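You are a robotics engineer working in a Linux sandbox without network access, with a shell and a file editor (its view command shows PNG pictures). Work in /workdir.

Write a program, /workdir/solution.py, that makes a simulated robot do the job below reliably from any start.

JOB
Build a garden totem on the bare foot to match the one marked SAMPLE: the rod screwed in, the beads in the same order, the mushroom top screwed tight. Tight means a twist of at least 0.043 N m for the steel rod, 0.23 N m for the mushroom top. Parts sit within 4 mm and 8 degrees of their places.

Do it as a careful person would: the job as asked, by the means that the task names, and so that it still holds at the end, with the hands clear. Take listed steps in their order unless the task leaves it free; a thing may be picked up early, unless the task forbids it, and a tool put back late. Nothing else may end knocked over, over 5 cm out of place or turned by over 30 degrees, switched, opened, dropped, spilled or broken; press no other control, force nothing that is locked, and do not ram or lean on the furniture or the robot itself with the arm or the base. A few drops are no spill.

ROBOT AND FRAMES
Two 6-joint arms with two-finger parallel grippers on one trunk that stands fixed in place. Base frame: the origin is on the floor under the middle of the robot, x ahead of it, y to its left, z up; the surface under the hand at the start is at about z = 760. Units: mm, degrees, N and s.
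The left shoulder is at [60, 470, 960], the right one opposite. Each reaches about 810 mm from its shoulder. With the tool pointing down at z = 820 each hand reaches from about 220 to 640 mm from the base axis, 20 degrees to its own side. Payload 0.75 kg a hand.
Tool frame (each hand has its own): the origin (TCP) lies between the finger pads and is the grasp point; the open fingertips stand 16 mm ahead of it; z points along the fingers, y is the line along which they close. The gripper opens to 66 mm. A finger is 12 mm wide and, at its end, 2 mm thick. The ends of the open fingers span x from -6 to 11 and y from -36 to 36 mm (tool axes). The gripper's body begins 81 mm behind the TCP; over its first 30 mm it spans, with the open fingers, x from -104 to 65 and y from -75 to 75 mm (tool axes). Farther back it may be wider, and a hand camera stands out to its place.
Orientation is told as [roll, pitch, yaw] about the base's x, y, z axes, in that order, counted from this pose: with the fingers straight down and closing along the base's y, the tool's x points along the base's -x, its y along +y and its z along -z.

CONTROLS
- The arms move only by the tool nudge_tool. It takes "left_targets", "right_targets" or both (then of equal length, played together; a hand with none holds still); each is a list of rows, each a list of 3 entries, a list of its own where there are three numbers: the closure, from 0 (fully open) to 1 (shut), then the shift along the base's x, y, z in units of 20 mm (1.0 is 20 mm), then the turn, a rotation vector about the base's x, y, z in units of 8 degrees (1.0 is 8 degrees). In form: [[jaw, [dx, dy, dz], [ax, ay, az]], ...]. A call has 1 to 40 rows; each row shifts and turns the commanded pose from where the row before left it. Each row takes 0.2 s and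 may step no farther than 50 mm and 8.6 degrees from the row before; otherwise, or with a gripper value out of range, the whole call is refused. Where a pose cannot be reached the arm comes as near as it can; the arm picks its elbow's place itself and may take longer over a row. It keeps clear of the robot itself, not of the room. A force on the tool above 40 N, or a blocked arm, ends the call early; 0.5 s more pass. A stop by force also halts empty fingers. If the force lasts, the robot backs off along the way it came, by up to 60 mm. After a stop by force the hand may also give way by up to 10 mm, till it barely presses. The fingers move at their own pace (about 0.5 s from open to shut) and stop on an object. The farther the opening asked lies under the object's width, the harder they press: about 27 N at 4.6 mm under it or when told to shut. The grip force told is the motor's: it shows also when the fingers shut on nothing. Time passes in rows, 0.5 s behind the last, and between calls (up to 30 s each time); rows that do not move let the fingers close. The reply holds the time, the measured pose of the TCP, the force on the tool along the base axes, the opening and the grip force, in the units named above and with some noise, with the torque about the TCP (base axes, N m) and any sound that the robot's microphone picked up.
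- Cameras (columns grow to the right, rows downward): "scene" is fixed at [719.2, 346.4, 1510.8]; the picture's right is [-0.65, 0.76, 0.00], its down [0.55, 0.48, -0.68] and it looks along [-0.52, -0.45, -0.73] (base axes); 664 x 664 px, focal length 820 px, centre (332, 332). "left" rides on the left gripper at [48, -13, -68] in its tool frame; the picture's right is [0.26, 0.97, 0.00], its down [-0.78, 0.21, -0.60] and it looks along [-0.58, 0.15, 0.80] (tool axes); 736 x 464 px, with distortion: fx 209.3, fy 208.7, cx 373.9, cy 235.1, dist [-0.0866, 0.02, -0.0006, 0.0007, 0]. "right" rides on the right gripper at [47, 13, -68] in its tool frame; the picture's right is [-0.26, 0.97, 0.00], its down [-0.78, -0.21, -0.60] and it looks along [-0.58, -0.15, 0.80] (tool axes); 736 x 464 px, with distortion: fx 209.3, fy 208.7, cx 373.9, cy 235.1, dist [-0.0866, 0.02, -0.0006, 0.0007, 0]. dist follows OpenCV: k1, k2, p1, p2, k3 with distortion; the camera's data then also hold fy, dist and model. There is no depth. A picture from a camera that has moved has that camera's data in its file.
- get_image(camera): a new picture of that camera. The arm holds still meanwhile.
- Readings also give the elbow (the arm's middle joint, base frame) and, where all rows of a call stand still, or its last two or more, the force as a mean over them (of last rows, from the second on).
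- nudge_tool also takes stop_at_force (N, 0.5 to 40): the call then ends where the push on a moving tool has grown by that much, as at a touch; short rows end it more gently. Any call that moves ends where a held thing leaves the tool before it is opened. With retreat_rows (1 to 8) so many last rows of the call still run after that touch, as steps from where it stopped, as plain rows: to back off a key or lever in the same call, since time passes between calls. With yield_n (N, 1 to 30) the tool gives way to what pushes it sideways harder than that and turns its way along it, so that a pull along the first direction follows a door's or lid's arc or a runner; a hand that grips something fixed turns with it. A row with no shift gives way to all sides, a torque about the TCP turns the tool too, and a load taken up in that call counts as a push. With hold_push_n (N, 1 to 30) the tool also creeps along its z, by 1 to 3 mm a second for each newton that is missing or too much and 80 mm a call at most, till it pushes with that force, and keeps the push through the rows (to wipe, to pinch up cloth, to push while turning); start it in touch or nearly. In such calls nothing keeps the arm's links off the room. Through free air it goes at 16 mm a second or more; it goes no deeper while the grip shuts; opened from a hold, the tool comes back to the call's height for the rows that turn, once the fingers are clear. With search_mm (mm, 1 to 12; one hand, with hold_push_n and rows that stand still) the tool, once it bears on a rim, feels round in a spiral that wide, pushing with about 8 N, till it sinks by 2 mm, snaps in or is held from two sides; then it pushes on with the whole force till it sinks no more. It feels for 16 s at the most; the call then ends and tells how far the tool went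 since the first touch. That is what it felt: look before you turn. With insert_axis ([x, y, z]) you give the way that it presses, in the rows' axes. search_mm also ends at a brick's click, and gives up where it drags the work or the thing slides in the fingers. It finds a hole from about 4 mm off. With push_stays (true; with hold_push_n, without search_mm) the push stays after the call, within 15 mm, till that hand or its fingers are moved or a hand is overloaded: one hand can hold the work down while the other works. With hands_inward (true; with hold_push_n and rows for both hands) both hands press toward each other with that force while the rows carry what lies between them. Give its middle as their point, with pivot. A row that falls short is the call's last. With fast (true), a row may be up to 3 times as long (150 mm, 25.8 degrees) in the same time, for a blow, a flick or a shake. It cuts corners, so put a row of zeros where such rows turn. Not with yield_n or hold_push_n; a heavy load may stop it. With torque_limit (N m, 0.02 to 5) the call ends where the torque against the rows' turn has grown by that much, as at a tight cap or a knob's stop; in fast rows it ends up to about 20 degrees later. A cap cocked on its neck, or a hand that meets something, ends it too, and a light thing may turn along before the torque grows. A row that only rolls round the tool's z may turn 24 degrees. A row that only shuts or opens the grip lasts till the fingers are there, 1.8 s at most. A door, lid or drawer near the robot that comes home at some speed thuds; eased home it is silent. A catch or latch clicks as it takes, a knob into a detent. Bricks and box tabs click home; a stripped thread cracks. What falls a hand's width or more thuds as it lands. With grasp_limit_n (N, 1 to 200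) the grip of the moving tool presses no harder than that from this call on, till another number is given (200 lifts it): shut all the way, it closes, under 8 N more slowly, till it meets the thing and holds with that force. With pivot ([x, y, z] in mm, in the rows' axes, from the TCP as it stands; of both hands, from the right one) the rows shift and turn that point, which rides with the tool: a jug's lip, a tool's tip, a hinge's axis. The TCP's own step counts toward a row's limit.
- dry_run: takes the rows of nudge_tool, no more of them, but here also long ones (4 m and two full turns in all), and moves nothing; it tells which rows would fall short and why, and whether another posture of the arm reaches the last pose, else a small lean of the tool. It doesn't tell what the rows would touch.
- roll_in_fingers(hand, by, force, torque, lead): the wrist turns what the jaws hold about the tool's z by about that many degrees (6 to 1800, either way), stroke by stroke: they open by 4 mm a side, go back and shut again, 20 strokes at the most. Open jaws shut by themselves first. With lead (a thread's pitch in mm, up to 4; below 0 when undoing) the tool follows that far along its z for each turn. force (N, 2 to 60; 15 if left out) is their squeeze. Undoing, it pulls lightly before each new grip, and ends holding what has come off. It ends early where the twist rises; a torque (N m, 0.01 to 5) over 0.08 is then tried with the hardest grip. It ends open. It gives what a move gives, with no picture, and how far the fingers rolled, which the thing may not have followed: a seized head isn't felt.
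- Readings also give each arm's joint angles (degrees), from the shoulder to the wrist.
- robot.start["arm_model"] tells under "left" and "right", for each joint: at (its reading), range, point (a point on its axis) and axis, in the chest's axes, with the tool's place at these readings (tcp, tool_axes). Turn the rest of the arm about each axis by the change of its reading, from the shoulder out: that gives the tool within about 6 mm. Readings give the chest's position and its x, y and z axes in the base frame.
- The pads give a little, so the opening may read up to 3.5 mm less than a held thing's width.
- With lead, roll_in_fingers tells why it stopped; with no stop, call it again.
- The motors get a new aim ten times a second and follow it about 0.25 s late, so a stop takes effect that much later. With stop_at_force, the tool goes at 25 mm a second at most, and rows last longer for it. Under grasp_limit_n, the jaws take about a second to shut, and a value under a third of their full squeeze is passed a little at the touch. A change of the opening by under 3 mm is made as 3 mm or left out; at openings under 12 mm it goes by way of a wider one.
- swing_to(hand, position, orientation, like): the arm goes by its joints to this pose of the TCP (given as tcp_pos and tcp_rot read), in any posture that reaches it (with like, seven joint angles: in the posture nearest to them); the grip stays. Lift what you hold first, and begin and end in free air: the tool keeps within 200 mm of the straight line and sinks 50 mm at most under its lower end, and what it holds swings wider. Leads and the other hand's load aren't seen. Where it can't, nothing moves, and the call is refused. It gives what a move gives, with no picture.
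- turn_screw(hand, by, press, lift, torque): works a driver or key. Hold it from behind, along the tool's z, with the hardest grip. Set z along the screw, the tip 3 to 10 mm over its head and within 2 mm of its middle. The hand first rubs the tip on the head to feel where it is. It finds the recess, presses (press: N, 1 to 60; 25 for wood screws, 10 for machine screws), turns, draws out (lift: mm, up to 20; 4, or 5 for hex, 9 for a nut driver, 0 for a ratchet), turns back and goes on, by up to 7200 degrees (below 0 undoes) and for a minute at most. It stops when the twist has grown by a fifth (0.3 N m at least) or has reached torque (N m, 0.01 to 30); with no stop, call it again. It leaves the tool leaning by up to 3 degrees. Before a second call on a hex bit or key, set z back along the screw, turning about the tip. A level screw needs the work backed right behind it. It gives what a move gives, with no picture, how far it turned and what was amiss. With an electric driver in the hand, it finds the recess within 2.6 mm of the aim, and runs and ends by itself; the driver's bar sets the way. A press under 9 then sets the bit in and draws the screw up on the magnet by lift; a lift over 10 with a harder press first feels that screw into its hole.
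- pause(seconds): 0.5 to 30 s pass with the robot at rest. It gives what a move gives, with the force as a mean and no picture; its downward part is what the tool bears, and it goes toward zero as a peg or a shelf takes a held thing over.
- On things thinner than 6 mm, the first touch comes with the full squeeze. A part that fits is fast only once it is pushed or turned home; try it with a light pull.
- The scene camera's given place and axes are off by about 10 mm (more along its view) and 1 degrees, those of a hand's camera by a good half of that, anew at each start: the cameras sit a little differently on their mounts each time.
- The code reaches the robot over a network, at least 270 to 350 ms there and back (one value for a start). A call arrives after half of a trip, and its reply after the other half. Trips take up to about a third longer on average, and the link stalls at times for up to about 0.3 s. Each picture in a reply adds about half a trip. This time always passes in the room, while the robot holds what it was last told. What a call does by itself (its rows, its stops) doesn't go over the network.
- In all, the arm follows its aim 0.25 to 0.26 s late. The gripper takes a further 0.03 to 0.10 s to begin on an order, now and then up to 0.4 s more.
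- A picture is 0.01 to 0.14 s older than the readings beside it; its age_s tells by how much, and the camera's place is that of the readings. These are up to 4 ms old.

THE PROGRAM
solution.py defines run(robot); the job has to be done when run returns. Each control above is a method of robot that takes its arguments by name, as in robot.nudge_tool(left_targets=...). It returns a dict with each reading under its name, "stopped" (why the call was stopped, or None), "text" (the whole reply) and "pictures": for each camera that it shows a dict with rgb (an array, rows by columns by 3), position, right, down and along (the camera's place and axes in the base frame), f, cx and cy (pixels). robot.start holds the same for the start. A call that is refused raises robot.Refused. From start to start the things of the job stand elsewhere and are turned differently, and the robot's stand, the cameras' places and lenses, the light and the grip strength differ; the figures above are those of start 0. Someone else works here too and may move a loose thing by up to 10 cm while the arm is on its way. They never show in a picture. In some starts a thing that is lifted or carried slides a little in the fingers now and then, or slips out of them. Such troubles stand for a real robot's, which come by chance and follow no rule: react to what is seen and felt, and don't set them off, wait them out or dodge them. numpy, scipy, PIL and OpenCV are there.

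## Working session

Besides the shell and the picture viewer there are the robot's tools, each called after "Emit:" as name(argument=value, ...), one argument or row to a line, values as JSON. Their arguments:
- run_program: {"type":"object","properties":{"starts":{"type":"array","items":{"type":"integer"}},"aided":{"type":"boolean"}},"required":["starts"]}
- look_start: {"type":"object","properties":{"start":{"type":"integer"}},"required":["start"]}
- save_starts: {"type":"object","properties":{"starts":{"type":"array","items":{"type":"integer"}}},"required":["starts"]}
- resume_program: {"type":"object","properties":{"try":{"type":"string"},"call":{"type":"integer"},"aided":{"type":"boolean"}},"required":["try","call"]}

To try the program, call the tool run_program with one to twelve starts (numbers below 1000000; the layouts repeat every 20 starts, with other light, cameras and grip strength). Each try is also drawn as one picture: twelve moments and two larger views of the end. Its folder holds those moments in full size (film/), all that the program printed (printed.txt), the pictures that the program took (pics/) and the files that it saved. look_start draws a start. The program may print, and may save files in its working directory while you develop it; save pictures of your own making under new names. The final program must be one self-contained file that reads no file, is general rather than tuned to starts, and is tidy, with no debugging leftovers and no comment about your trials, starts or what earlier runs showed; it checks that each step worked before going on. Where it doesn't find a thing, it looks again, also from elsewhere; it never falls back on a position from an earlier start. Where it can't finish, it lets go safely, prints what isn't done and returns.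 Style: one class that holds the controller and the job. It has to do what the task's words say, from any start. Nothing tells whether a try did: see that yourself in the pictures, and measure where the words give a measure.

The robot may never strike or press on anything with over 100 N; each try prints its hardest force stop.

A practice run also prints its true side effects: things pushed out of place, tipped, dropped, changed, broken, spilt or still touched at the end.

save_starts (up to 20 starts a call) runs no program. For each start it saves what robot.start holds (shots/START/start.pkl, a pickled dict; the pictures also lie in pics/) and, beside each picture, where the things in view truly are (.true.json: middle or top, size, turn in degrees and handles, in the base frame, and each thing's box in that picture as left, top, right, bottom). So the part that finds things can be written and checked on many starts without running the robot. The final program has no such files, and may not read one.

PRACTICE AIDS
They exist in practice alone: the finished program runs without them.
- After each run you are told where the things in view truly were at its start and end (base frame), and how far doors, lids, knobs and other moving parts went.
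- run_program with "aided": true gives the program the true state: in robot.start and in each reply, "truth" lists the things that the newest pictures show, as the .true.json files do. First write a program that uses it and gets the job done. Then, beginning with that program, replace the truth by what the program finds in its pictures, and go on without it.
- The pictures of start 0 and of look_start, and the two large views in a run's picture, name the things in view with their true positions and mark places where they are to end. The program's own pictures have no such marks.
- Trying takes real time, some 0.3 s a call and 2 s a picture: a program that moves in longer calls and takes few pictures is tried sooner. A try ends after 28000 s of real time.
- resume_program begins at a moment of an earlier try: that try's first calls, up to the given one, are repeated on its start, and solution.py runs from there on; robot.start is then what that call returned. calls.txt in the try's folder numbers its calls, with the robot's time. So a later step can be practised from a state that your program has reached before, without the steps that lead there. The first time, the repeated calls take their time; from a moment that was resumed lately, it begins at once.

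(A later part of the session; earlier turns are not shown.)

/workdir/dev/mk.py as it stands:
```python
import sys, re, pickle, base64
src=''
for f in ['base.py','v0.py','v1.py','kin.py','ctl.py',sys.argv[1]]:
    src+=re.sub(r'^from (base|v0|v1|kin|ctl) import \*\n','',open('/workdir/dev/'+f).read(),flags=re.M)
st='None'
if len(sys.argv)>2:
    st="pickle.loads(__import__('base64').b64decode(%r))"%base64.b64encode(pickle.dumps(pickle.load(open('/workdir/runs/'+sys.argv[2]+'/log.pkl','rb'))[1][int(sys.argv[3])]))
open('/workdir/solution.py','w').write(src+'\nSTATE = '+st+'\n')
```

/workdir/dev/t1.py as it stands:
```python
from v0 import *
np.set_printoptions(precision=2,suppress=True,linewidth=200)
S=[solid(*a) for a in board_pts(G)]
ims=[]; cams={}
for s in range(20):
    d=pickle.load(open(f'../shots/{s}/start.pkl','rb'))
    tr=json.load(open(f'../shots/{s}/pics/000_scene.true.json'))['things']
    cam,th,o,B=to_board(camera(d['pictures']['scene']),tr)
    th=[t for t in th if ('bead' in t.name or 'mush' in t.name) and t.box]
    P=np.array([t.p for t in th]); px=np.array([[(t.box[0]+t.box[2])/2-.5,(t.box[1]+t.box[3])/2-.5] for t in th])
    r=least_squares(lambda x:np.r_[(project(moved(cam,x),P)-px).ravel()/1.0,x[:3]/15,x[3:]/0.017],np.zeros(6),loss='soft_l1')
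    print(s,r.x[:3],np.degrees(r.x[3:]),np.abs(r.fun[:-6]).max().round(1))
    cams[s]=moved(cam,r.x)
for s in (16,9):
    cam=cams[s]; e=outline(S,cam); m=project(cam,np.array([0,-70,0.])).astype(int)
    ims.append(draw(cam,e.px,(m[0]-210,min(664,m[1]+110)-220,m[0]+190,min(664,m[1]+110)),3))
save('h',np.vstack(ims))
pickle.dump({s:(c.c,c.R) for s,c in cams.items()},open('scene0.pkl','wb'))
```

```bash
cd /workdir; ls; ls src dev; wc -l src/*.py dev/*.py; cat src/mk.py; cat src/a_head.py
```

```text
dev
pics
runs
shots
solution.py
src
start0
dev:
base.py
ctl.py
kin.py
mk.py
p1.py
p10.py
p11.py
p2.py
p3.py
p4.py
p5.py
p6.py
p7.py
p8.py
p9.py
probe_lib.py
scene0.pkl
t1.py
t2.py
t3.py
t4.py
t5.py
t6.py
t7.py
t8.py
t9.py
v0.py
v1.py
views0.pkl
views1.pkl

src:
a_head.py
b_cam.py
mk.py
sol.py
t1.py
u.py
   158 src/a_head.py
   333 src/b_cam.py
     6 src/mk.py
   491 src/sol.py
    13 src/t1.py
    26 src/u.py
    14 dev/base.py
   134 dev/ctl.py
    22 dev/kin.py
     8 dev/mk.py
    14 dev/p1.py
     7 dev/p10.py
    23 dev/p11.py
    11 dev/p2.py
     9 dev/p3.py
    10 dev/p4.py
    18 dev/p5.py
    17 dev/p6.py
    35 dev/p7.py
    43 dev/p8.py
    44 dev/p9.py
    48 dev/probe_lib.py
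    18 dev/t1.py
    27 dev/t2.py
    20 dev/t3.py
    36 dev/t4.py
    23 dev/t5.py
    29 dev/t6.py
    13 dev/t7.py
     7 dev/t8.py
     7 dev/t9.py
   107 dev/v0.py
   104 dev/v1.py
  1875 total
import sys, glob
src=''.join(open(f).read() for f in sorted(glob.glob('/workdir/src/[a-z]_*.py')))
open('/workdir/src/sol.py','w').write(src)
if len(sys.argv)>1:
    extra=''.join(open('/workdir/src/'+f).read() for f in sys.argv[1:] if f!='final')
    open('/workdir/solution.py','w').write(src+extra)
"""Builds the garden totem: the rod screwed in, the beads as on the sample, the top screwed tight.

Lengths are in mm and angles in radians. Things are placed in the board's frame: its origin lies on
the board under the middle of the foot's cleats, z points up and the sample stands toward -y.
"""
import itertools
from types import SimpleNamespace as Record

import cv2
import numpy as np
from scipy.spatial import ConvexHull
from scipy.spatial.transform import Rotation

DEG = np.pi / 180
X, Y, Z = np.eye(3)
FLAT = X + Y

# The arms: two links and a wrist whose three axes meet.
SHOULDER = {"left": np.array([60.0, 470, 960]), "right": np.array([60.0, -470, 960])}
UPPER_ARM, ELBOW_BEND, FOREARM, HAND = 305.9, 11.25 * DEG, 300.0, 200.0
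JOINT_MIN = np.array([-110, -60, 31, -160, 14, -168]) * DEG
JOINT_MAX = np.array([110, 66, 150, 160, 120, 168]) * DEG
JOINT_JERK = np.array([0.08, 0.1, 0.15, 0.18, 0.18, 0.2]) * DEG  # scatter of a stop, by friction
DOWN = np.diag([-1.0, 1.0, -1.0])
FULL_OPENING, FULL_GRIP = 66.0, 200.0

# The board and what is fixed on it.
BOARD_LEVEL, BOARD_THICKNESS = 770.0, 10.0
BOARD_MIN, BOARD_MAX = np.array([-140.0, -235]), np.array([80.0, 235])
HOLDER, SAMPLE = np.array([-10.0, -85, 0]), np.array([32.0, -185, 0])
FOOT_HEIGHT, SAMPLE_HEIGHT = 30.0, 192.0
ROD_LENGTH, ROD_LEAD_IN, ROD_THREAD = 144.0, 3.0, 7.0
TOP_LEAD_IN, TOP_THREAD = 7.0, 5.0
ROD_TIP = FOOT_HEIGHT + ROD_LENGTH - ROD_LEAD_IN - ROD_THREAD
PITCH = 1.25
ROD_TWIST, TOP_TWIST = 0.043, 0.23

# Colours of upward faces against the grey of the foot, and the shade on upright faces.
PAINT = {"paper": (1.13, 0.99, 0.79), "wood": (1.13, 0.91, 0.65), "label": (1.3, 1.32, 1.35),
         "stone": (1, 1, 1), "brown": (0.85, 0.66, 0.54), "hole": (0.35, 0.35, 0.35), None: (1, 1, 1)}
SHADE = np.array([0.58, 0.54, 0.46])
TONE_SPREAD = np.array([0.35, 0.2, 0.08])


# Geometry

def unit(v):
    return v / np.maximum(np.linalg.norm(v, axis=-1, keepdims=True), 1e-9)


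def turn(vector):
    return Rotation.from_rotvec(vector).as_matrix()


def turn_vector(matrix):
    return Rotation.from_matrix(matrix).as_rotvec()


def about_y(angle):
    c, s = np.cos(angle), np.sin(angle)
    return np.array([[c, 0, s], [0, 1, 0], [-s, 0, c]])


def about_z(angle):
    c, s = np.cos(angle), np.sin(angle)
    return np.array([[c, -s, 0], [s, c, 0], [0, 0, 1]])


def heading(v):
    return np.arctan2(v[..., 1], v[..., 0])


def wrap(angle):
    return (angle + np.pi) % (2 * np.pi) - np.pi


def tilt_to(axis):
    """The shortest turn that takes z onto the axis."""
    way = heading(axis)
    return about_z(way) @ about_y(np.arccos(np.clip(axis[2], -1, 1))) @ about_z(-way)


def leaning(azimuth, lean):
    """Tool axes with the fingers down, leaning toward the azimuth, the camera's side underneath."""
    return about_z(azimuth) @ about_y(-lean) @ DOWN


def circle(count):
    angle = np.arange(count) * 2 * np.pi / count
    return np.stack([np.cos(angle), np.sin(angle), 0 * angle], 1)


def box(xs, ys, zs):
    return np.array(list(itertools.product(xs, ys, zs)), float)


def lathe(profile, count=36):
    """Corners of a turned shape whose profile is given as (radius, height) pairs."""
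    widen = 2 / (1 + np.cos(np.pi / count))
    return np.concatenate([circle(count) * radius * widen + Z * z for radius, z in profile])


def over_board(points, margin=0.0):
    return ((points[..., :2] > BOARD_MIN - margin) & (points[..., :2] < BOARD_MAX + margin)).all(-1)


# Kinematics

def forward(hand, q):
    """Tool position, tool axes and Jacobian in the base frame."""
    waist = about_z(q[0])
    forearm = waist @ about_y(q[1] + q[2])
    rolled = forearm @ about_z(q[3])
    axes = rolled @ about_y(q[4]) @ about_z(q[5])
    elbow = SHOULDER[hand] + UPPER_ARM * (waist @ about_y(q[1] + ELBOW_BEND))[:, 2]
    wrist = elbow + FOREARM * forearm[:, 2]
    tcp = wrist + HAND * axes[:, 2]
    hinges = np.array([Z, waist[:, 1], waist[:, 1], forearm[:, 2], rolled[:, 1], axes[:, 2]])
    levers = tcp - np.array([SHOULDER[hand], SHOULDER[hand], elbow, wrist, wrist, wrist])
    return tcp, axes, np.c_[np.cross(hinges, levers), hinges].T


def inverse(hand, tcp, axes):
    """Joint angles with the elbow up; out of reach, the arm is stretched toward the pose."""
    wrist = tcp - HAND * axes[:, 2] - SHOULDER[hand]
    out, span = np.hypot(*wrist[:2]), np.linalg.norm(wrist)
    cosine = (UPPER_ARM ** 2 + span ** 2 - FOREARM ** 2) / (2 * UPPER_ARM * span)
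    upper = np.arctan2(out, wrist[2]) - np.arccos(np.clip(cosine, -1, 1))
    fore = np.arctan2(out - UPPER_ARM * np.sin(upper), wrist[2] - UPPER_ARM * np.cos(upper))
    rest = (about_z(heading(wrist)) @ about_y(fore)).T @ axes
    return np.array([heading(wrist), upper - ELBOW_BEND, fore - upper + ELBOW_BEND, heading(rest[:, 2]),
                     np.arccos(np.clip(rest[2, 2], -1, 1)), np.arctan2(rest[2, 1], -rest[2, 0])])


def dead_band(q):
    """How far each joint's command lies from its angle at rest: the middle (sag) and half the width."""
    fore = FOREARM * np.sin(q[1] + q[2])
    out = UPPER_ARM * np.sin(q[1] + ELBOW_BEND) + fore
    return (np.array([0, -0.00256 * out, -0.0015 * fore, 0, -0.1, 0]) * DEG,
            np.array([0.14, 0.1 + 0.00157 * out, 0.45, 0.15, 0.2, 0.2]) * DEG)


def read_pose(reply, hand):
    axes = Rotation.from_euler("xyz", reply[hand + "_tcp_rot"], degrees=True).as_matrix() @ DOWN
    return np.array(reply[hand + "_tcp_pos"], float), axes


def read_joints(reply, hand):
    """The six joint angles, sharpened by the finer reading of the tool's pose."""
    side = -1 if hand == "left" else 1
    q = np.radians(reply[hand + "_joint angles"])[[0, 1, 3, 4, 5, 6]] * [side, 1, 1, side, 1, side]
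    tcp, axes = read_pose(reply, hand)
    place, frame, jacobian = forward(hand, q)
    weighted = jacobian.T * np.repeat([1 / 150 ** 2, 1], 3)
    miss = np.r_[tcp - place, turn_vector(axes @ frame.T)]
    return q + np.linalg.solve(weighted @ jacobian + np.eye(6), weighted @ miss)
```

```bash
cd /workdir; cat src/b_cam.py; cat src/u.py; cat src/t1.py
```

```text
# Cameras and edges

def make_view(picture):
    left, _, right = np.linalg.svd(np.array([picture[k] for k in ("right", "down", "along")], float).T)
    return Record(eye=np.array(picture["position"], float), axes=left @ right,
                  focal=np.array([picture["f"], picture.get("fy", picture["f"])]),
                  middle=np.array([picture["cx"], picture["cy"]]) - 0.5,
                  dist=np.array(picture.get("dist", [0] * 5), float),
                  rgb=picture["rgb"].astype(np.float32))


def placed(view, eye, axes):
    return Record(**{**vars(view), "eye": eye, "axes": axes})


def shifted(view, step):
    return placed(view, view.eye + step[:3], turn(step[3:6]) @ view.axes)


def relative(view, origin, axes):
    """The same view, told in the frame that has this origin and these axes."""
    return placed(view, (view.eye - origin) @ axes, axes.T @ view.axes)


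def lens(view, points):
    """Pixels of points given in the camera's own axes."""
    depth = np.maximum(points[..., 2], 1e-3)
    x, y = points[..., 0] / depth, points[..., 1] / depth
    k1, k2, p1, p2, k3 = view.dist
    r = np.minimum(x * x + y * y, 25.0)
    gain = 1 + r * (k1 + r * (k2 + r * k3))
    bent = [x * gain + 2 * p1 * x * y + p2 * (r + 2 * x * x), y * gain + p1 * (r + 2 * y * y) + 2 * p2 * x * y]
    return np.stack(bent, -1) * view.focal + view.middle


def project(view, points):
    return lens(view, (points - view.eye) @ view.axes)


def rays(view, pixels):
    way = np.c_[(pixels - view.middle) / view.focal, np.ones(len(pixels))]
    for _ in range(8):
        r = (way[:, :2] ** 2).sum(1, keepdims=True)
        way[:, :2] -= (lens(view, way) - pixels) / view.focal / (1 + r * (3 * view.dist[0] + 5 * view.dist[1] * r))
    return unit(way @ view.axes.T)


def in_picture(view, pixels, border=3):
    return ((pixels > border) & (pixels < np.array(view.rgb.shape[1::-1]) - 1 - border)).all(-1)


def pick_up_colours(image, pixels):
    flat = pixels.reshape(len(pixels), -1, 2).astype(np.float32)
    found = cv2.remap(image, flat, None, cv2.INTER_LINEAR, borderMode=cv2.BORDER_REPLICATE)
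    return found.reshape(pixels.shape[:-1] + image.shape[2:])


def tone(colour):
    """Brightness, redness against blue and greenness, all as logarithms."""
    red, green, blue = np.moveaxis(np.log(np.maximum(colour, 0) + 0.08), -1, 0)
    return np.stack([(red + green + blue) / 3, red - blue, green - (red + blue) / 2], -1)


def alike(tone_a, tone_b, sharpness=0.5):
    return np.exp(-sharpness * (((tone_a - tone_b) / TONE_SPREAD) ** 2).sum(-1))


def solid(corners, paint=None, sunk=0.0, edged=True):
    """A convex body. It shows through what lies less than `sunk` before it."""
    hull = ConvexHull(corners)
    face, k = np.nonzero(hull.neighbors > np.arange(len(hull.neighbors))[:, None])
    middle = corners.mean(0)
    return Record(ends=corners[np.stack([hull.simplices[face, (k + 1) % 3], hull.simplices[face, (k + 2) % 3]])],
                  sides=hull.equations[np.stack([face, hull.neighbors[face, k]])],
                  walls=np.unique(hull.equations.round(5), axis=0), paint=paint, sunk=sunk, edged=edged,
                  middle=middle, radius=np.linalg.norm(corners - middle, axis=1).max())


def cast(solids, eye, ways):
    """For each ray, the index of the first solid it meets (or -1) and how much that face looks up."""
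    nearest, which, upward = np.full(len(ways), np.inf), np.full(len(ways), -1), np.ones(len(ways))
    for index, body in enumerate(solids):
        toward = body.middle - eye
        near = np.nonzero(toward @ toward - np.maximum(ways @ toward, 0) ** 2 < body.radius ** 2)[0]
        if not len(near):
            continue
        rate = ways[near] @ body.walls[:, :3].T
        depth = -(body.walls @ np.r_[eye, 1]) / np.where(np.abs(rate) < 1e-9, 1e-9, rate)
        entering = np.where(rate < 0, depth, -np.inf)
        enter, leave = entering.max(1), np.where(rate >= 0, depth, np.inf).min(1)
        hit = (enter < leave) & (enter > 0) & (enter - body.sunk < nearest[near])
        nearest[near[hit]], which[near[hit]] = enter[hit] - body.sunk, index
        upward[near[hit]] = body.walls[entering.argmax(1)[hit], 2]
    return which, upward


def edges_at(view, points, outward, **more):
    """Those outline points that lie in the picture, with their pixels and outward normals there."""
    pixels = project(view, points)
    along = unit(project(view, points + 0.05 * np.cross(unit(points - view.eye), outward)) - pixels)
    normals = along[:, ::-1] * [1, -1]
    normals *= np.sign(((project(view, points + 0.05 * outward) - pixels) * normals).sum(1))[:, None]
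    seen = in_picture(view, pixels) & ((points - view.eye) @ view.axes[:, 2] > 10)
    return subset(Record(points=points, pixels=pixels, normals=normals, **more), seen)


def subset(edges, keep):
    return Record(**{name: value[keep] for name, value in vars(edges).items()})


def outline(solids, view, gap=3.0):
    """Points, `gap` pixels apart, on the visible outlines, with the colours expected on both sides."""
    points, outward, owner = [], [], []
    for index, body in enumerate(solids):
        facing = body.sides @ np.r_[view.eye, 1] > 0
        start, end = body.ends[:, (facing[0] != facing[1]) & body.edged]
        toward = (start + end) / 2 - view.eye
        across = np.cross(end - start, toward)
        size = np.linalg.norm(across, axis=1) / np.maximum((toward ** 2).sum(1), 900) * view.focal[0] / gap
        passed = np.r_[0, np.cumsum(size)]
        marks = np.arange(0.5, passed[-1])
        k = np.searchsorted(passed, marks) - 1
        points.append(start[k] + ((marks - passed[k]) / size[k])[:, None] * (end - start)[k])
        outward.append(unit(across[k]) * np.sign(((points[-1] - body.middle) * across[k]).sum(1))[:, None])
        owner += [index] * len(k)
    edges = edges_at(view, np.concatenate(points), np.concatenate(outward), owner=np.array(owner, int))
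    (inner, inner_up), (outer, outer_up), (beyond, _) = (
        cast(solids, view.eye, rays(view, edges.pixels + step * edges.normals)) for step in (-0.8, 0.8, 2.5))
    paints = np.array([PAINT[body.paint] for body in solids] + [PAINT[None]], float)
    edges.inside, edges.outside = (paints[which] * (SHADE + (1 - SHADE) * np.clip(up, 0, 1)[:, None])
                                   for which, up in ((inner, inner_up), (outer, outer_up)))
    edges.behind = outer
    return subset(edges, (inner == edges.owner) & (outer != inner) & (outer == beyond))


def cross_sections(image, edges, reach):
    """The picture across each edge point, in half pixels from `reach` + 2 inside to as far outside."""
    line = edges.pixels[:, None] + np.arange(-reach - 2, reach + 2.1, 0.5)[:, None] * edges.normals[:, None]
    along = edges.normals[:, None, ::-1] * [1, -1]
    return sum(pick_up_colours(image, line + k * along) for k in (-1, 0, 1)) / 3


def slopes(sections):
    return (sections[:, 4:] + 2 * sections[:, 3:-1] - 2 * sections[:, 1:-3] - sections[:, :-4]) / 4


def best_steps(slope, full, trust):
    """Offsets and weights of the four likeliest steps in each cross section."""
    before, here, after = slope[:, 1:-3], slope[:, 2:-2], slope[:, 3:-1]
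    offsets = (np.arange(here.shape[1]) - (here.shape[1] - 1) / 2) / 2
    offsets = offsets + np.clip((before - after) / np.minimum(before + after - 2 * here, -1e-9), -1, 1) / 4
    weights = np.where((here >= before) & (here > after), np.clip(here / full, 0, 1) * trust, 0)
    order = np.argsort(-weights, 1)[:, :4]
    return np.take_along_axis(offsets, order, 1), np.take_along_axis(weights, order, 1)


def fit_edges(edges, steps, pixels_for, state, prior, blurs):
    """Moves the state so that the edge points meet their steps; returns it, its covariance, the weights."""
    offsets, strengths = steps
    rows, probe = np.arange(len(offsets)), 1e-3 * np.sqrt(np.diag(prior))
    firmness = np.linalg.inv(prior)

    def offset_for(x):
        return ((pixels_for(x) - edges.pixels) * edges.normals).sum(1)

    def match(now, blur):
        misses = offsets - now[:, None]
        weights = strengths / (1 + (misses / blur) ** 2) ** 2
        best = weights.argmax(1)
        return misses[rows, best], weights[rows, best]

    for blur in blurs:
        now = offset_for(state)
        jacobian = np.stack([offset_for(state + step) - now for step in np.diag(probe)], 1) / probe
        miss, weight = match(now, blur)
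        weighted = jacobian.T * weight / max(blur, 1.0) ** 2
        covariance = np.linalg.inv(weighted @ jacobian + firmness)
        state = state + covariance @ (weighted @ miss - firmness @ state)
    return state, covariance, match(offset_for(state), 1.0)[1]


FIT_STAGES = ((8, (4, 3, 2, 1.5)), (3, (1.2, 0.8, 0.6, 0.6)))  # reach and blurs, in pixels


# The fingers

def finger_corners(opening, back=-22.0):
    """Both fingers in the tool's frame, from their tips to z = back."""
    share = (16 - back) / 38
    tip = box((-1.0, 8.8), (0.05, 1.95), (16,))
    root = tip + share * (box((-14.4, 16.6), (3.7, 18.4), (-22,)) - tip)
    finger = np.r_[tip, root] + Y * opening / 2
    return finger, finger * [1, -1, 1]


def find_mount(view, opening):
    """Corrects a view, told in the tool's frame, by where the dark fingers show in it."""
    fingers = [solid(corners) for corners in finger_corners(opening)]
    light = view.rgb.max(-1)

    def finger_edges(step):
        found = outline(fingers, shifted(view, step))
        return subset(found, (found.points[:, 2] > -20) & (found.behind < 0))

    some = subset(finger_edges(np.zeros(6)), slice(None, None, 4))
    shifts = box(*[np.arange(-15, 15.1, 1.5)] * 3)
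    soft = np.clip(cv2.GaussianBlur(light, (0, 0), 1.5), 50, 110)
    pixels = project(view, some.points - shifts[:, None])
    contrast = pick_up_colours(soft, pixels + 3 * some.normals) - pick_up_colours(soft, pixels - 3 * some.normals)
    state = np.r_[shifts[contrast.mean(1).argmax()], 0, 0, 0]
    for reach, blurs in FIT_STAGES:
        edges = finger_edges(state)
        sections = cross_sections(light, edges, reach)
        steps = best_steps(slopes(sections), 20, np.clip((100 - sections[:, :-8]) / 40, 0, 1))
        state = fit_edges(edges, steps, lambda x: project(shifted(view, x), edges.points), state,
                          np.diag(np.repeat([6, 0.006], 3) ** 2), blurs)[0]
    return shifted(view, state)


# The board

def board_solids():
    """The foot's four solids first, then the board's wood, then the rest."""
    rounded = np.concatenate([corner + lathe([(2.4, 0), (2.4, 15.6), (1.7, 17.3), (0.6, 18)], 8)
                              for corner in box((-37.5, 37.5), (-37.5, 37.5), (0,))])
    disc = lathe([(32, 18), (32, FOOT_HEIGHT - 0.2)])
    stack = lathe([(25, FOOT_HEIGHT), (26, 65), (25, 180), (12, SAMPLE_HEIGHT)], 16)
    solids = [solid(rounded, "stone"), solid(disc, "stone"),
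              solid(lathe([(32, FOOT_HEIGHT - 0.2), (32, FOOT_HEIGHT)]), "stone", 0.5),
              solid(lathe([(4.35, 28.2), (4.35, 28.3)], 20), "hole", 5),
              solid(box(*zip(BOARD_MIN, BOARD_MAX), (-BOARD_THICKNESS, 0)), "wood"),
              solid(box((-400, 500), (-500, 500), (-20, -BOARD_THICKNESS)), "paper", edged=False),
              solid(box((-40.2, -15.9), (-228, -142.2), (0, 0.3)), "label"),
              solid(rounded + SAMPLE, "stone"), solid(disc + SAMPLE, "stone"), solid(stack + SAMPLE, edged=False),
              solid(box((-12.6, 12.6), (-12.6, 12.6), (0, 30)) + HOLDER, "brown")]
    for corner in box((-1, 1), (-1, 1), (1,)):
        solids += [solid(box((13.1, 51), (41, 51), (0, 6.2)) * corner, "brown"),
                   solid(box((41, 51), (13.1, 41), (0, 6.2)) * corner, "brown")]
    return solids


BOARD, FOOT_SOLIDS, WOOD = board_solids(), 4, 4


def measure_white(view):
    """The colour of the foot's grey in this picture, judged by the board's wood; None if little shows."""
    pixels = box(range(4, view.rgb.shape[1], 8), range(4, view.rgb.shape[0], 8), (0,))[:, :2]
    colours = pick_up_colours(view.rgb, pixels)[cast(BOARD, view.eye, rays(view, pixels))[0] == WOOD]
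    red, green, blue = colours.T
    wood = colours[(red > 90) & (red > 1.2 * blue) & (red < 1.6 * green)]
    return np.median(wood, 0) / PAINT["wood"] if len(wood) > 40 else None


def board_edges(view, solids, gap=3.0, contrast=0.08):
    edges = outline(solids, view, gap)
    known = np.array([body.paint is not None for body in solids] + [False])[edges.behind]
    return subset(edges, known & (np.abs(edges.inside - edges.outside).max(1) > contrast))


def guess_board_poses(view, count=4):
    """Likely places and turns of the board, for a view told in the base frame."""
    cell, reach = 4.0, 32
    xs, ys = np.arange(60, 900, cell), np.arange(-600, 600, cell)
    ground = box(xs, ys, (BOARD_LEVEL + 10,)).reshape(len(xs), len(ys), 3)
    pixels = project(view, ground)
    colours = pick_up_colours(cv2.GaussianBlur(view.rgb, (0, 0), 0.8), pixels)
    seen = in_picture(view, pixels) & (colours.max(-1) > 60)
    redness = np.where(seen, tone(colours / 170)[..., 1], np.median(tone(colours[seen] / 170)[:, 1]))
    patch = box(*[np.arange(-reach, reach + 1) * cell] * 2, (0,))
    ring = (np.linalg.norm(patch, axis=1) < 75).reshape(2 * reach + 1, -1)
    scores = []
    for yaw in np.arange(0, 90, 7.5) * DEG:
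        paints = cast(BOARD[:WOOD + 1] + BOARD[-8:], 2000 * Z, unit(patch @ about_z(yaw) - 2000 * Z))[0]
        stone = (paints < FOOT_SOLIDS).reshape(ring.shape)
        pattern = (stone[ring].mean() - stone) * ring
        scores.append(cv2.filter2D(np.clip(redness, *np.percentile(redness[seen], [2, 80])), -1, pattern))
    best, yaws, guesses = np.max(scores, 0), np.argmax(scores, 0) * 7.5 * DEG, []
    for _ in range(count):
        spot = np.unravel_index(best.argmax(), best.shape)
        guesses += [np.r_[ground[spot][:2], BOARD_LEVEL, wrap(yaws[spot] + k * np.pi / 2)] for k in range(4)]
        best[np.linalg.norm(ground - ground[spot], axis=-1) < 60] = -np.inf
    return guesses


def search_board(view, rounds=6):
    """A rough correction of a view that may be some degrees off, by random trials, and its merit."""
    edges = board_edges(view, BOARD, 4, 0.2)
    if len(edges.points) < 30:
        return np.zeros(6), 0.0
    inside, outside = tone(edges.inside), tone(edges.outside)
    tones = tone(cv2.GaussianBlur(view.rgb, (0, 0), 1.5) / view.white).astype(np.float32)
    chance, spread = np.random.default_rng(0), np.repeat([8, 0.06], 3)
    trials = chance.normal(size=(200 * rounds, 6)) * spread
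    for _ in range(rounds):
        pixels = lens(view, (edges.points - view.eye - trials[:, None, :3]) @ (turn(trials[:, 3:]) @ view.axes))
        inner, outer = (pick_up_colours(tones, pixels + step * edges.normals) for step in (-3, 3))
        agreement = (alike(inner, inside, 0.25) * alike(outer, outside, 0.25)
                     - alike(inner, outside, 0.25) * alike(outer, inside, 0.25))
        merit = agreement.mean(1) - 0.002 * ((trials / spread) ** 2).sum(1)
        best = trials[np.argsort(-merit)[:25]]
        scatter = np.cov(best.T) * 0.4 + np.diag((spread * 0.05) ** 2)
        trials = np.r_[best, best[chance.integers(0, 12, 300)] + chance.multivariate_normal(np.zeros(6), scatter, 300)]
    return best[0], merit.max()


def fit_board(view, solids, step, prior, foot):
    """Fits the view's correction (six numbers) and the loose foot's shift and turn in its cleats (three)."""
    state, covariance, weights = np.r_[step, 0, 0, 0], prior, np.zeros(0)

    def pixels_for(x):
        shift = foot + x[6:]
        on_foot = (edges.owner < FOOT_SOLIDS)[:, None]
        return project(shifted(view, x),
                       np.where(on_foot, edges.points @ about_z(-shift[2]) + shift * FLAT, edges.points))

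    for reach, blurs in FIT_STAGES:
        edges = board_edges(shifted(view, state), solids)
        if len(edges.points) < 10:
            break
        edges.pixels = pixels_for(state)
        sections = cross_sections(view.rgb, edges, reach) / view.white
        change = edges.outside - edges.inside
        change = unit(change - 0.7 * change.mean(1, keepdims=True))
        change -= 0.5 * change.mean(1, keepdims=True)
        tones = tone(sections)
        trust = (alike(tones[:, :-8], tone(edges.inside)[:, None], 0.25)
                 * alike(tones[:, 8:], tone(edges.outside)[:, None], 0.25))
        steps = best_steps(slopes((sections * change[:, None]).sum(-1)), 0.03, trust)
        state, covariance, weights = fit_edges(edges, steps, pixels_for, state, prior, blurs)
        weights = weights[np.median(sections.max(-1), 1) > 0.35]
    return state, covariance, weights.sum() / (len(weights) + 40)


from sol import *
import pickle, json, glob, time
np.set_printoptions(suppress=True, linewidth=200, precision=2)
def save(name, im): cv2.imwrite('/workdir/pics/' + name + '.png', im[..., ::-1])
def draw(view, sets, box=None, k=3):
    im = np.clip(view.rgb, 0, 255).astype(np.uint8)
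    x0, y0, x1, y1 = box or (0, 0, im.shape[1], im.shape[0])
    im = cv2.copyMakeBorder(im, 300, 300, 300, 300, cv2.BORDER_CONSTANT)
    im = cv2.resize(im[y0+300:y1+300, x0+300:x1+300], None, fx=k, fy=k, interpolation=cv2.INTER_CUBIC)
    for pts, col in zip(sets, [(0,255,255),(255,0,255),(255,255,255),(0,0,0)]*9):
        for p in pts:
            if np.abs(p).max()<2000: cv2.circle(im, (int(((p[0] - x0 + .5) * k - .5) * 16), int(((p[1] - y0 + .5) * k - .5) * 16)), 16, col, -1, cv2.LINE_AA, 4)
    return im
def sheet(ims, n):
    ims = ims + [ims[0]*0] * (-len(ims) % n)
    return np.vstack([np.hstack(ims[i:i+n]) for i in range(0, len(ims), n)])
def shot(i):
    s = pickle.load(open('/workdir/shots/%d/start.pkl' % i, 'rb')); T = {}
    for f in glob.glob('/workdir/shots/%d/pics/*.true.json' % i):
        for t in json.load(open(f))['things']: T[t['name']] = t
    return s, list(T.values())
NAMES = {'blue bead':'blue','yellow bead':'yellow','green bead':'green','pink bead':'pink','purple bead':'purple','mushroom top':'top','steel rod':'rod'}
def board_of(truth):
    f = [t for t in truth if 'totem board' in t['name']][0]; B = about_z(np.radians(f['yaw'] + 90))
    return np.array(f['centre']) * FLAT + B @ [30, 0, 0] + 770 * Z, B
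def things(truth, o, B): return {NAMES[t['name']]: Record(p=(np.array(t['centre']) - o) @ B, tilt=t['tilt'], yaw=t['yaw']) for t in truth if t['name'] in NAMES}
from u import *
for i in range(20):
    s, T = shot(i); o, B = board_of(T); out=[]
    for h in SHOULDER:
        t0=time.time(); v = make_view(s['pictures'][h]); G = guess_board_poses(v, 3); res=[]
        for g in G:
            w = relative(v, g[:3], about_z(g[3])); w.white = measure_white(w)
            res.append(search_board(w, 3)[1] if w.white is not None else 0)
        k = np.argsort(res)[::-1]; g = G[k[0]]
        w = relative(v, g[:3], about_z(g[3])); w.white = measure_white(w); x, m = search_board(w)
        x, C, q = fit_board(w, BOARD, x, np.diag(np.r_[[15]*3, [.06]*3, .7, .7, .02]**2), np.zeros(3))
        out.append('%s k%d err %s %.0f merit %.2f/%.2f q %.2f foot %s %.1fs' % (h[0], k[0], (g[:2]-o[:2]).round(), np.degrees(wrap(g[3]-heading(B[:,0]))), res[k[0]], res[k[1]], q, x[6:8].round(1), time.time()-t0))
    print(i, ' | '.join(out))
```

```bash
cd /workdir; cat dev/ctl.py
```

```text
from v1 import *
from kin import *
JUMP = np.radians([.08, .1, .15, .18, .18, .2])
def band(q):
    fore = FORE * np.sin(q[1] + q[2]); reach = UP * np.sin(q[1] + BEND) + fore
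    return np.radians([0, -.00256 * reach, -.0015 * fore, 0, -.1, 0]), np.radians([.14, .1 + .00157 * reach, .45, .15, .2, .2])
PRIOR = np.r_[np.radians([1, .7, .7, 2, 1.5, 3.5]), 1, 1, 1, np.radians(.1)]
DRIFT = np.radians([.15, .15, .2, .6, .4, .6])
def solve2(fun, off, sc, x, S0, sigs):
    W = np.linalg.inv(S0); sd = np.sqrt(np.diag(S0))
    for sig in sigs:
        p = fun(x); J = np.stack([(fun(x + h) - p) for h in np.diag(sd * 1e-3)], 1) * 1e3 / sd
        r, w = choose(off, sc, p, sig); w = w / max(sig, 1.0) ** 2
        A = J.T @ (J * w[:, None]) + W
        x = x + np.linalg.solve(A, J.T @ (w * r) - W @ x)
    return x, choose(off, sc, fun(x), 1.0)[1], np.linalg.inv(A)
class C:
    def __init__(s, robot, state=None):
        s.r = robot; s.log = [('start', {}, robot.start)]; s.last = robot.start
        s.arm = {h: NS(x=np.zeros(10), P=np.diag(PRIOR ** 2), seen=joints(s.last, h), trim=np.zeros((2, 6)), cmd=None, jaw=0.0, mount=None) for h in SH}
        if state: s.arm, s.o, s.B = state
        else:
            f = [t for t in s.last['truth'] if 'foot' in t['name']][0]
            s.B = rz(np.radians(f['yaw'] + 90)); s.o = np.array(f['centre']) - [0, 0, 15]
            for h in SH:
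                cam, w = in_tool(s.last['pictures'][h], s.last, h)
                x = fit_fingers([(cam, w)], F)[0]; c = moved(cam, x); s.arm[h].mount = (c.c, c.R)
        s.S = [solid(a[0] @ s.B.T + s.o, *a[1:]) for a in board_pts(G)]
        s.states = {}
        for h in SH: s.sync(h); s.arm[h].trim[:] = 0
    def call(s, name, **kw):
        import copy
        s.states[len(s.log) - 1] = copy.deepcopy((s.arm, s.o, s.B))
        r = getattr(s.r, name)(**kw); s.log.append((name, kw, r))
        if 'left_tcp_pos' in r: s.last = r
        ex = [l for l in r['text'].split('\n') if not l.startswith(('left_', 'right_', 'chest', 't:', 'taken', 'left joints', 'right joints', 'truth'))]
        if ex: print('   #', len(s.log) - 1, ex)
        return r
    def q(s, h):
        q = joints(s.last, h); p, R = tool_pose(s.last, h); a, A = fk(h, q); J = fk(h, q, True); W = np.r_[[10.] * 3, [1500.] * 3]
        return q + np.linalg.solve((J.T * W ** 2) @ J + np.eye(6) * 1500. ** 2, (J.T * W ** 2) @ np.r_[p - a, logm(R @ A.T)])
    def actual(s, h, q, x):
        p, R = fk(h, q + x[:6]); Z = rz(x[9])
        return s.o + Z @ (p - s.o) + x[6:9], Z @ R
    def pose(s, h): return s.actual(h, s.q(h), s.arm[h].x)
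    def aim(s, h, p, R):
        x = s.arm[h].x; Z = rz(-x[9])
        return ik(h, s.o + Z @ (p - x[6:9] - s.o), Z @ R) - x[:6]
    def look(s, h, show=True):
        a = s.arm[h]; cam = camera(s.call('get_image', camera=h)['pictures'][h]); q = s.q(h)
        a.P[:6, :6] += np.diag((DRIFT * min(1, 0.15 + np.abs(q - a.seen).max() / 0.5)) ** 2); a.seen = q
        def eye(x):
            p, R = s.actual(h, q, x); return p + R @ a.mount[0], R @ a.mount[1]
        cam.c, cam.R = eye(a.x)
        H = np.stack([np.r_[c - cam.c, logm(R @ cam.R.T)] / 1e-5 for c, R in (eye(a.x + d) for d in np.eye(10) * 1e-5)], 1)
        S0 = H @ a.P @ H.T + np.diag(np.r_[[.3] * 3, [.002] * 3] ** 2)
        cam.white = white(cam, s.S); x = coarse(cam, s.S) if np.trace(S0[3:, 3:]) > 0.03 ** 2 else np.zeros(6)
        for reach, sigs in ((8, (4, 3, 2, 1.5)), (3, (1.2, 0.8, 0.6, 0.6))):
            c = moved(cam, x); e = outline(s.S, c); off, sc = scan(c, s.S, e, reach)
            x, w, Cv = solve2(lambda x: ((project(moved(cam, x), e.P) - e.px) * e.n).sum(1), off, sc, x, S0, sigs)
        K = a.P @ H.T @ np.linalg.inv(S0); a.x = a.x + K @ x; a.P = a.P - K @ (S0 - Cv) @ K.T
        if show: print(len(s.log) - 1, 'look', h, 'corr', x[:3].round(1), np.degrees(x[3:]).round(1), 'w', w.mean().round(2), 'dq', np.degrees(a.x[:6]).round(2), 'q', np.degrees(q).round(0))
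        return moved(cam, x)
    def sync(s, h):
        a = s.arm[h]; q = s.q(h); a.cmd = q + band(q)[0]; p, R = fk(h, a.cmd)
        s.call('swing_to', hand=h, position=list(p), orientation=list(Rot.from_matrix(R @ R0).as_euler('xyz', degrees=True)))
    def send(s, h, cmds, hold=1, **kw):
        a = s.arm[h]; rows = []; p, R = fk(h, a.cmd)
        for c in cmds:
            p1, R1 = fk(h, c); d = p1 - p; w = np.degrees(logm(R1 @ R.T)); p, R = p1, R1
            n = int(max(1, np.ceil(np.linalg.norm(d) / 48), np.ceil(np.linalg.norm(w) / (25 if kw.get('fast') else 8.4))))
            rows += [[a.jaw, list(d / n / 20), list(w / n / 8)]] * n
        rows += [[a.jaw, [0, 0, 0], [0, 0, 0]]] * hold; a.cmd = cmds[-1]
        for i in range(0, len(rows), 40):
            r = s.call('nudge_tool', **{h + '_targets': rows[i:i + 40]}, **kw)
            if r['stopped']: break
        return r
    def trace(s, h, qs, free=True, **kw):
        a = s.arm[h]; q = s.q(h); mid, half = band(q); side = np.clip((a.cmd - q - mid) / half, -1, 1); cmds = []; run = np.zeros(6)
        for g in qs:
            d = g - q; q = g; side = np.clip(side + d / np.radians(.04), -1, 1); mid, half = band(q); run = np.where(d * run >= 0, run + d, d)
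            cmds.append(q + mid + side * half + np.where(side > 0, a.trim[1], a.trim[0]))
        r = s.send(h, cmds, **kw)
        if free and not r['stopped']:
            k = np.abs(run) > np.radians(1); e = np.clip(q - s.q(h), -.007, .007); a.cmd = a.cmd - 0.45 * k * e; a.trim += 0.12 * k * e * np.sign(run) * [[-1], [1]]
        return r
    def follow(s, h, path, step=25, astep=7, **kw):
        p, R = s.pose(h); qs = []
        for p1, R1 in path:
            p1 = np.array(p1, float); w = logm(R1 @ R.T); n = int(max(1, np.ceil(np.linalg.norm(p1 - p) / step), np.ceil(np.degrees(np.linalg.norm(w)) / astep)))
            qs += [s.aim(h, p + (p1 - p) * t, rv(w * t) @ R) for t in np.arange(1, n + 1) / n]; p, R = p1, R1
        return s.trace(h, qs, **kw)
    def miss(s, h, p, R, at=np.zeros(3)):
        a, A = s.pose(h); return np.r_[p + R @ at - a - A @ at, np.degrees(logm(R @ A.T))]
    def settle(s, h, p, R, tol=(.8, .8, 2, 1, 1, 1.5), at=np.zeros(3), n=6):
        a = s.arm[h]; W = 1 / np.array(tol); was = np.zeros(6); q0 = s.q(h); es = []
        for i in range(n + 1):
            e = s.miss(h, p, R, at) * W; es.append(round(float(np.linalg.norm(e)), 1))
            if np.linalg.norm(e) < 1.2 or i == n: break
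            q = s.q(h); J = fk(h, q + a.x[:6], True); J[:3] += np.cross(J[3:].T, R @ at).T; J[3:] *= 180 / np.pi; J *= W[:, None]; best = (np.inf,)
            for m in range(1, 64):
                k = m >> np.arange(6) & 1 > 0; d = np.zeros(6); d[k] = np.linalg.solve(J[:, k].T @ J[:, k] + np.eye(k.sum()) * 30, J[:, k].T @ e)
                d = np.sign(d) * np.maximum(np.abs(d), 1.5 * JUMP); cost = ((e - J @ d) ** 2).sum() + ((J * JUMP)[:, k] ** 2).sum()
                if cost < best[0]: best = cost, d
            d = best[1]; mid, half = band(q); sg = np.sign(d); stuck = (sg == was) & (np.abs(q - q0) < np.radians(.06))
            c = np.where(sg == 0, (a.cmd + q + mid) / 2, q + d + mid + sg * half + np.where(sg > 0, a.trim[1], a.trim[0]))
            c = np.where(stuck & (sg != 0), sg * np.maximum(sg * c, sg * a.cmd + JUMP), c); was, q0 = sg, q
            if s.send(h, [c])['stopped']: break
        return es
    def go(s, h, p, R, fine=False, **kw):
        p = np.array(p, float); s.follow(h, [(p, R)], **kw); e = s.miss(h, p, R)
        es = s.settle(h, p, R, **(fine if isinstance(fine, dict) else {})) if fine else ''
        s.show(h, 'go %s %s' % (e.round(1), es))
    def grip(s, h, w, show=True, **kw):
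        s.arm[h].jaw = float(np.clip(1 - w / 66, 0, 1))
        r = s.call('nudge_tool', **{h + '_targets': [[s.arm[h].jaw, [0, 0, 0], [0, 0, 0]]] * 1}, **kw)
        if show: s.show(h, 'grip')
        return r
    def show(s, h, tag=''):
        p, R = s.pose(h); r = s.last
        print(len(s.log) - 1, tag, 'p', p.round(1), 'z', R[:, 2].round(3), 'F', r[h + '_wrist_force'], 'T', r[h + '_wrist_torque'], 'w', r[h + '_grip_width'], r[h + '_grasp_force'], r['stopped'] or '')
    def true(s, name):
        for n, kw, r in s.log[::-1]:
            for t in r.get('truth', []):
                if name in t['name']: return NS(p=np.array(t['centre']), yaw=t['yaw'], tilt=t['tilt'], z=t['foot_top_z'])
    def truth(s, *names, cam=None):
        r = s.call('get_image', camera=cam) if cam else s.log[-1][2]
        for t in r['truth']:
            if any(n in t['name'] for n in names): print('    ', len(s.log) - 1, t['name'], t['centre'], 'yaw', t['yaw'], 'tilt', t['tilt'], t['foot_top_z'])
def run(robot):
    np.set_printoptions(suppress=True, linewidth=200)
    s = C(robot, STATE)
    try: main(s)
    finally: pickle.dump((s.log, s.states), open('log.pkl', 'wb'))
```

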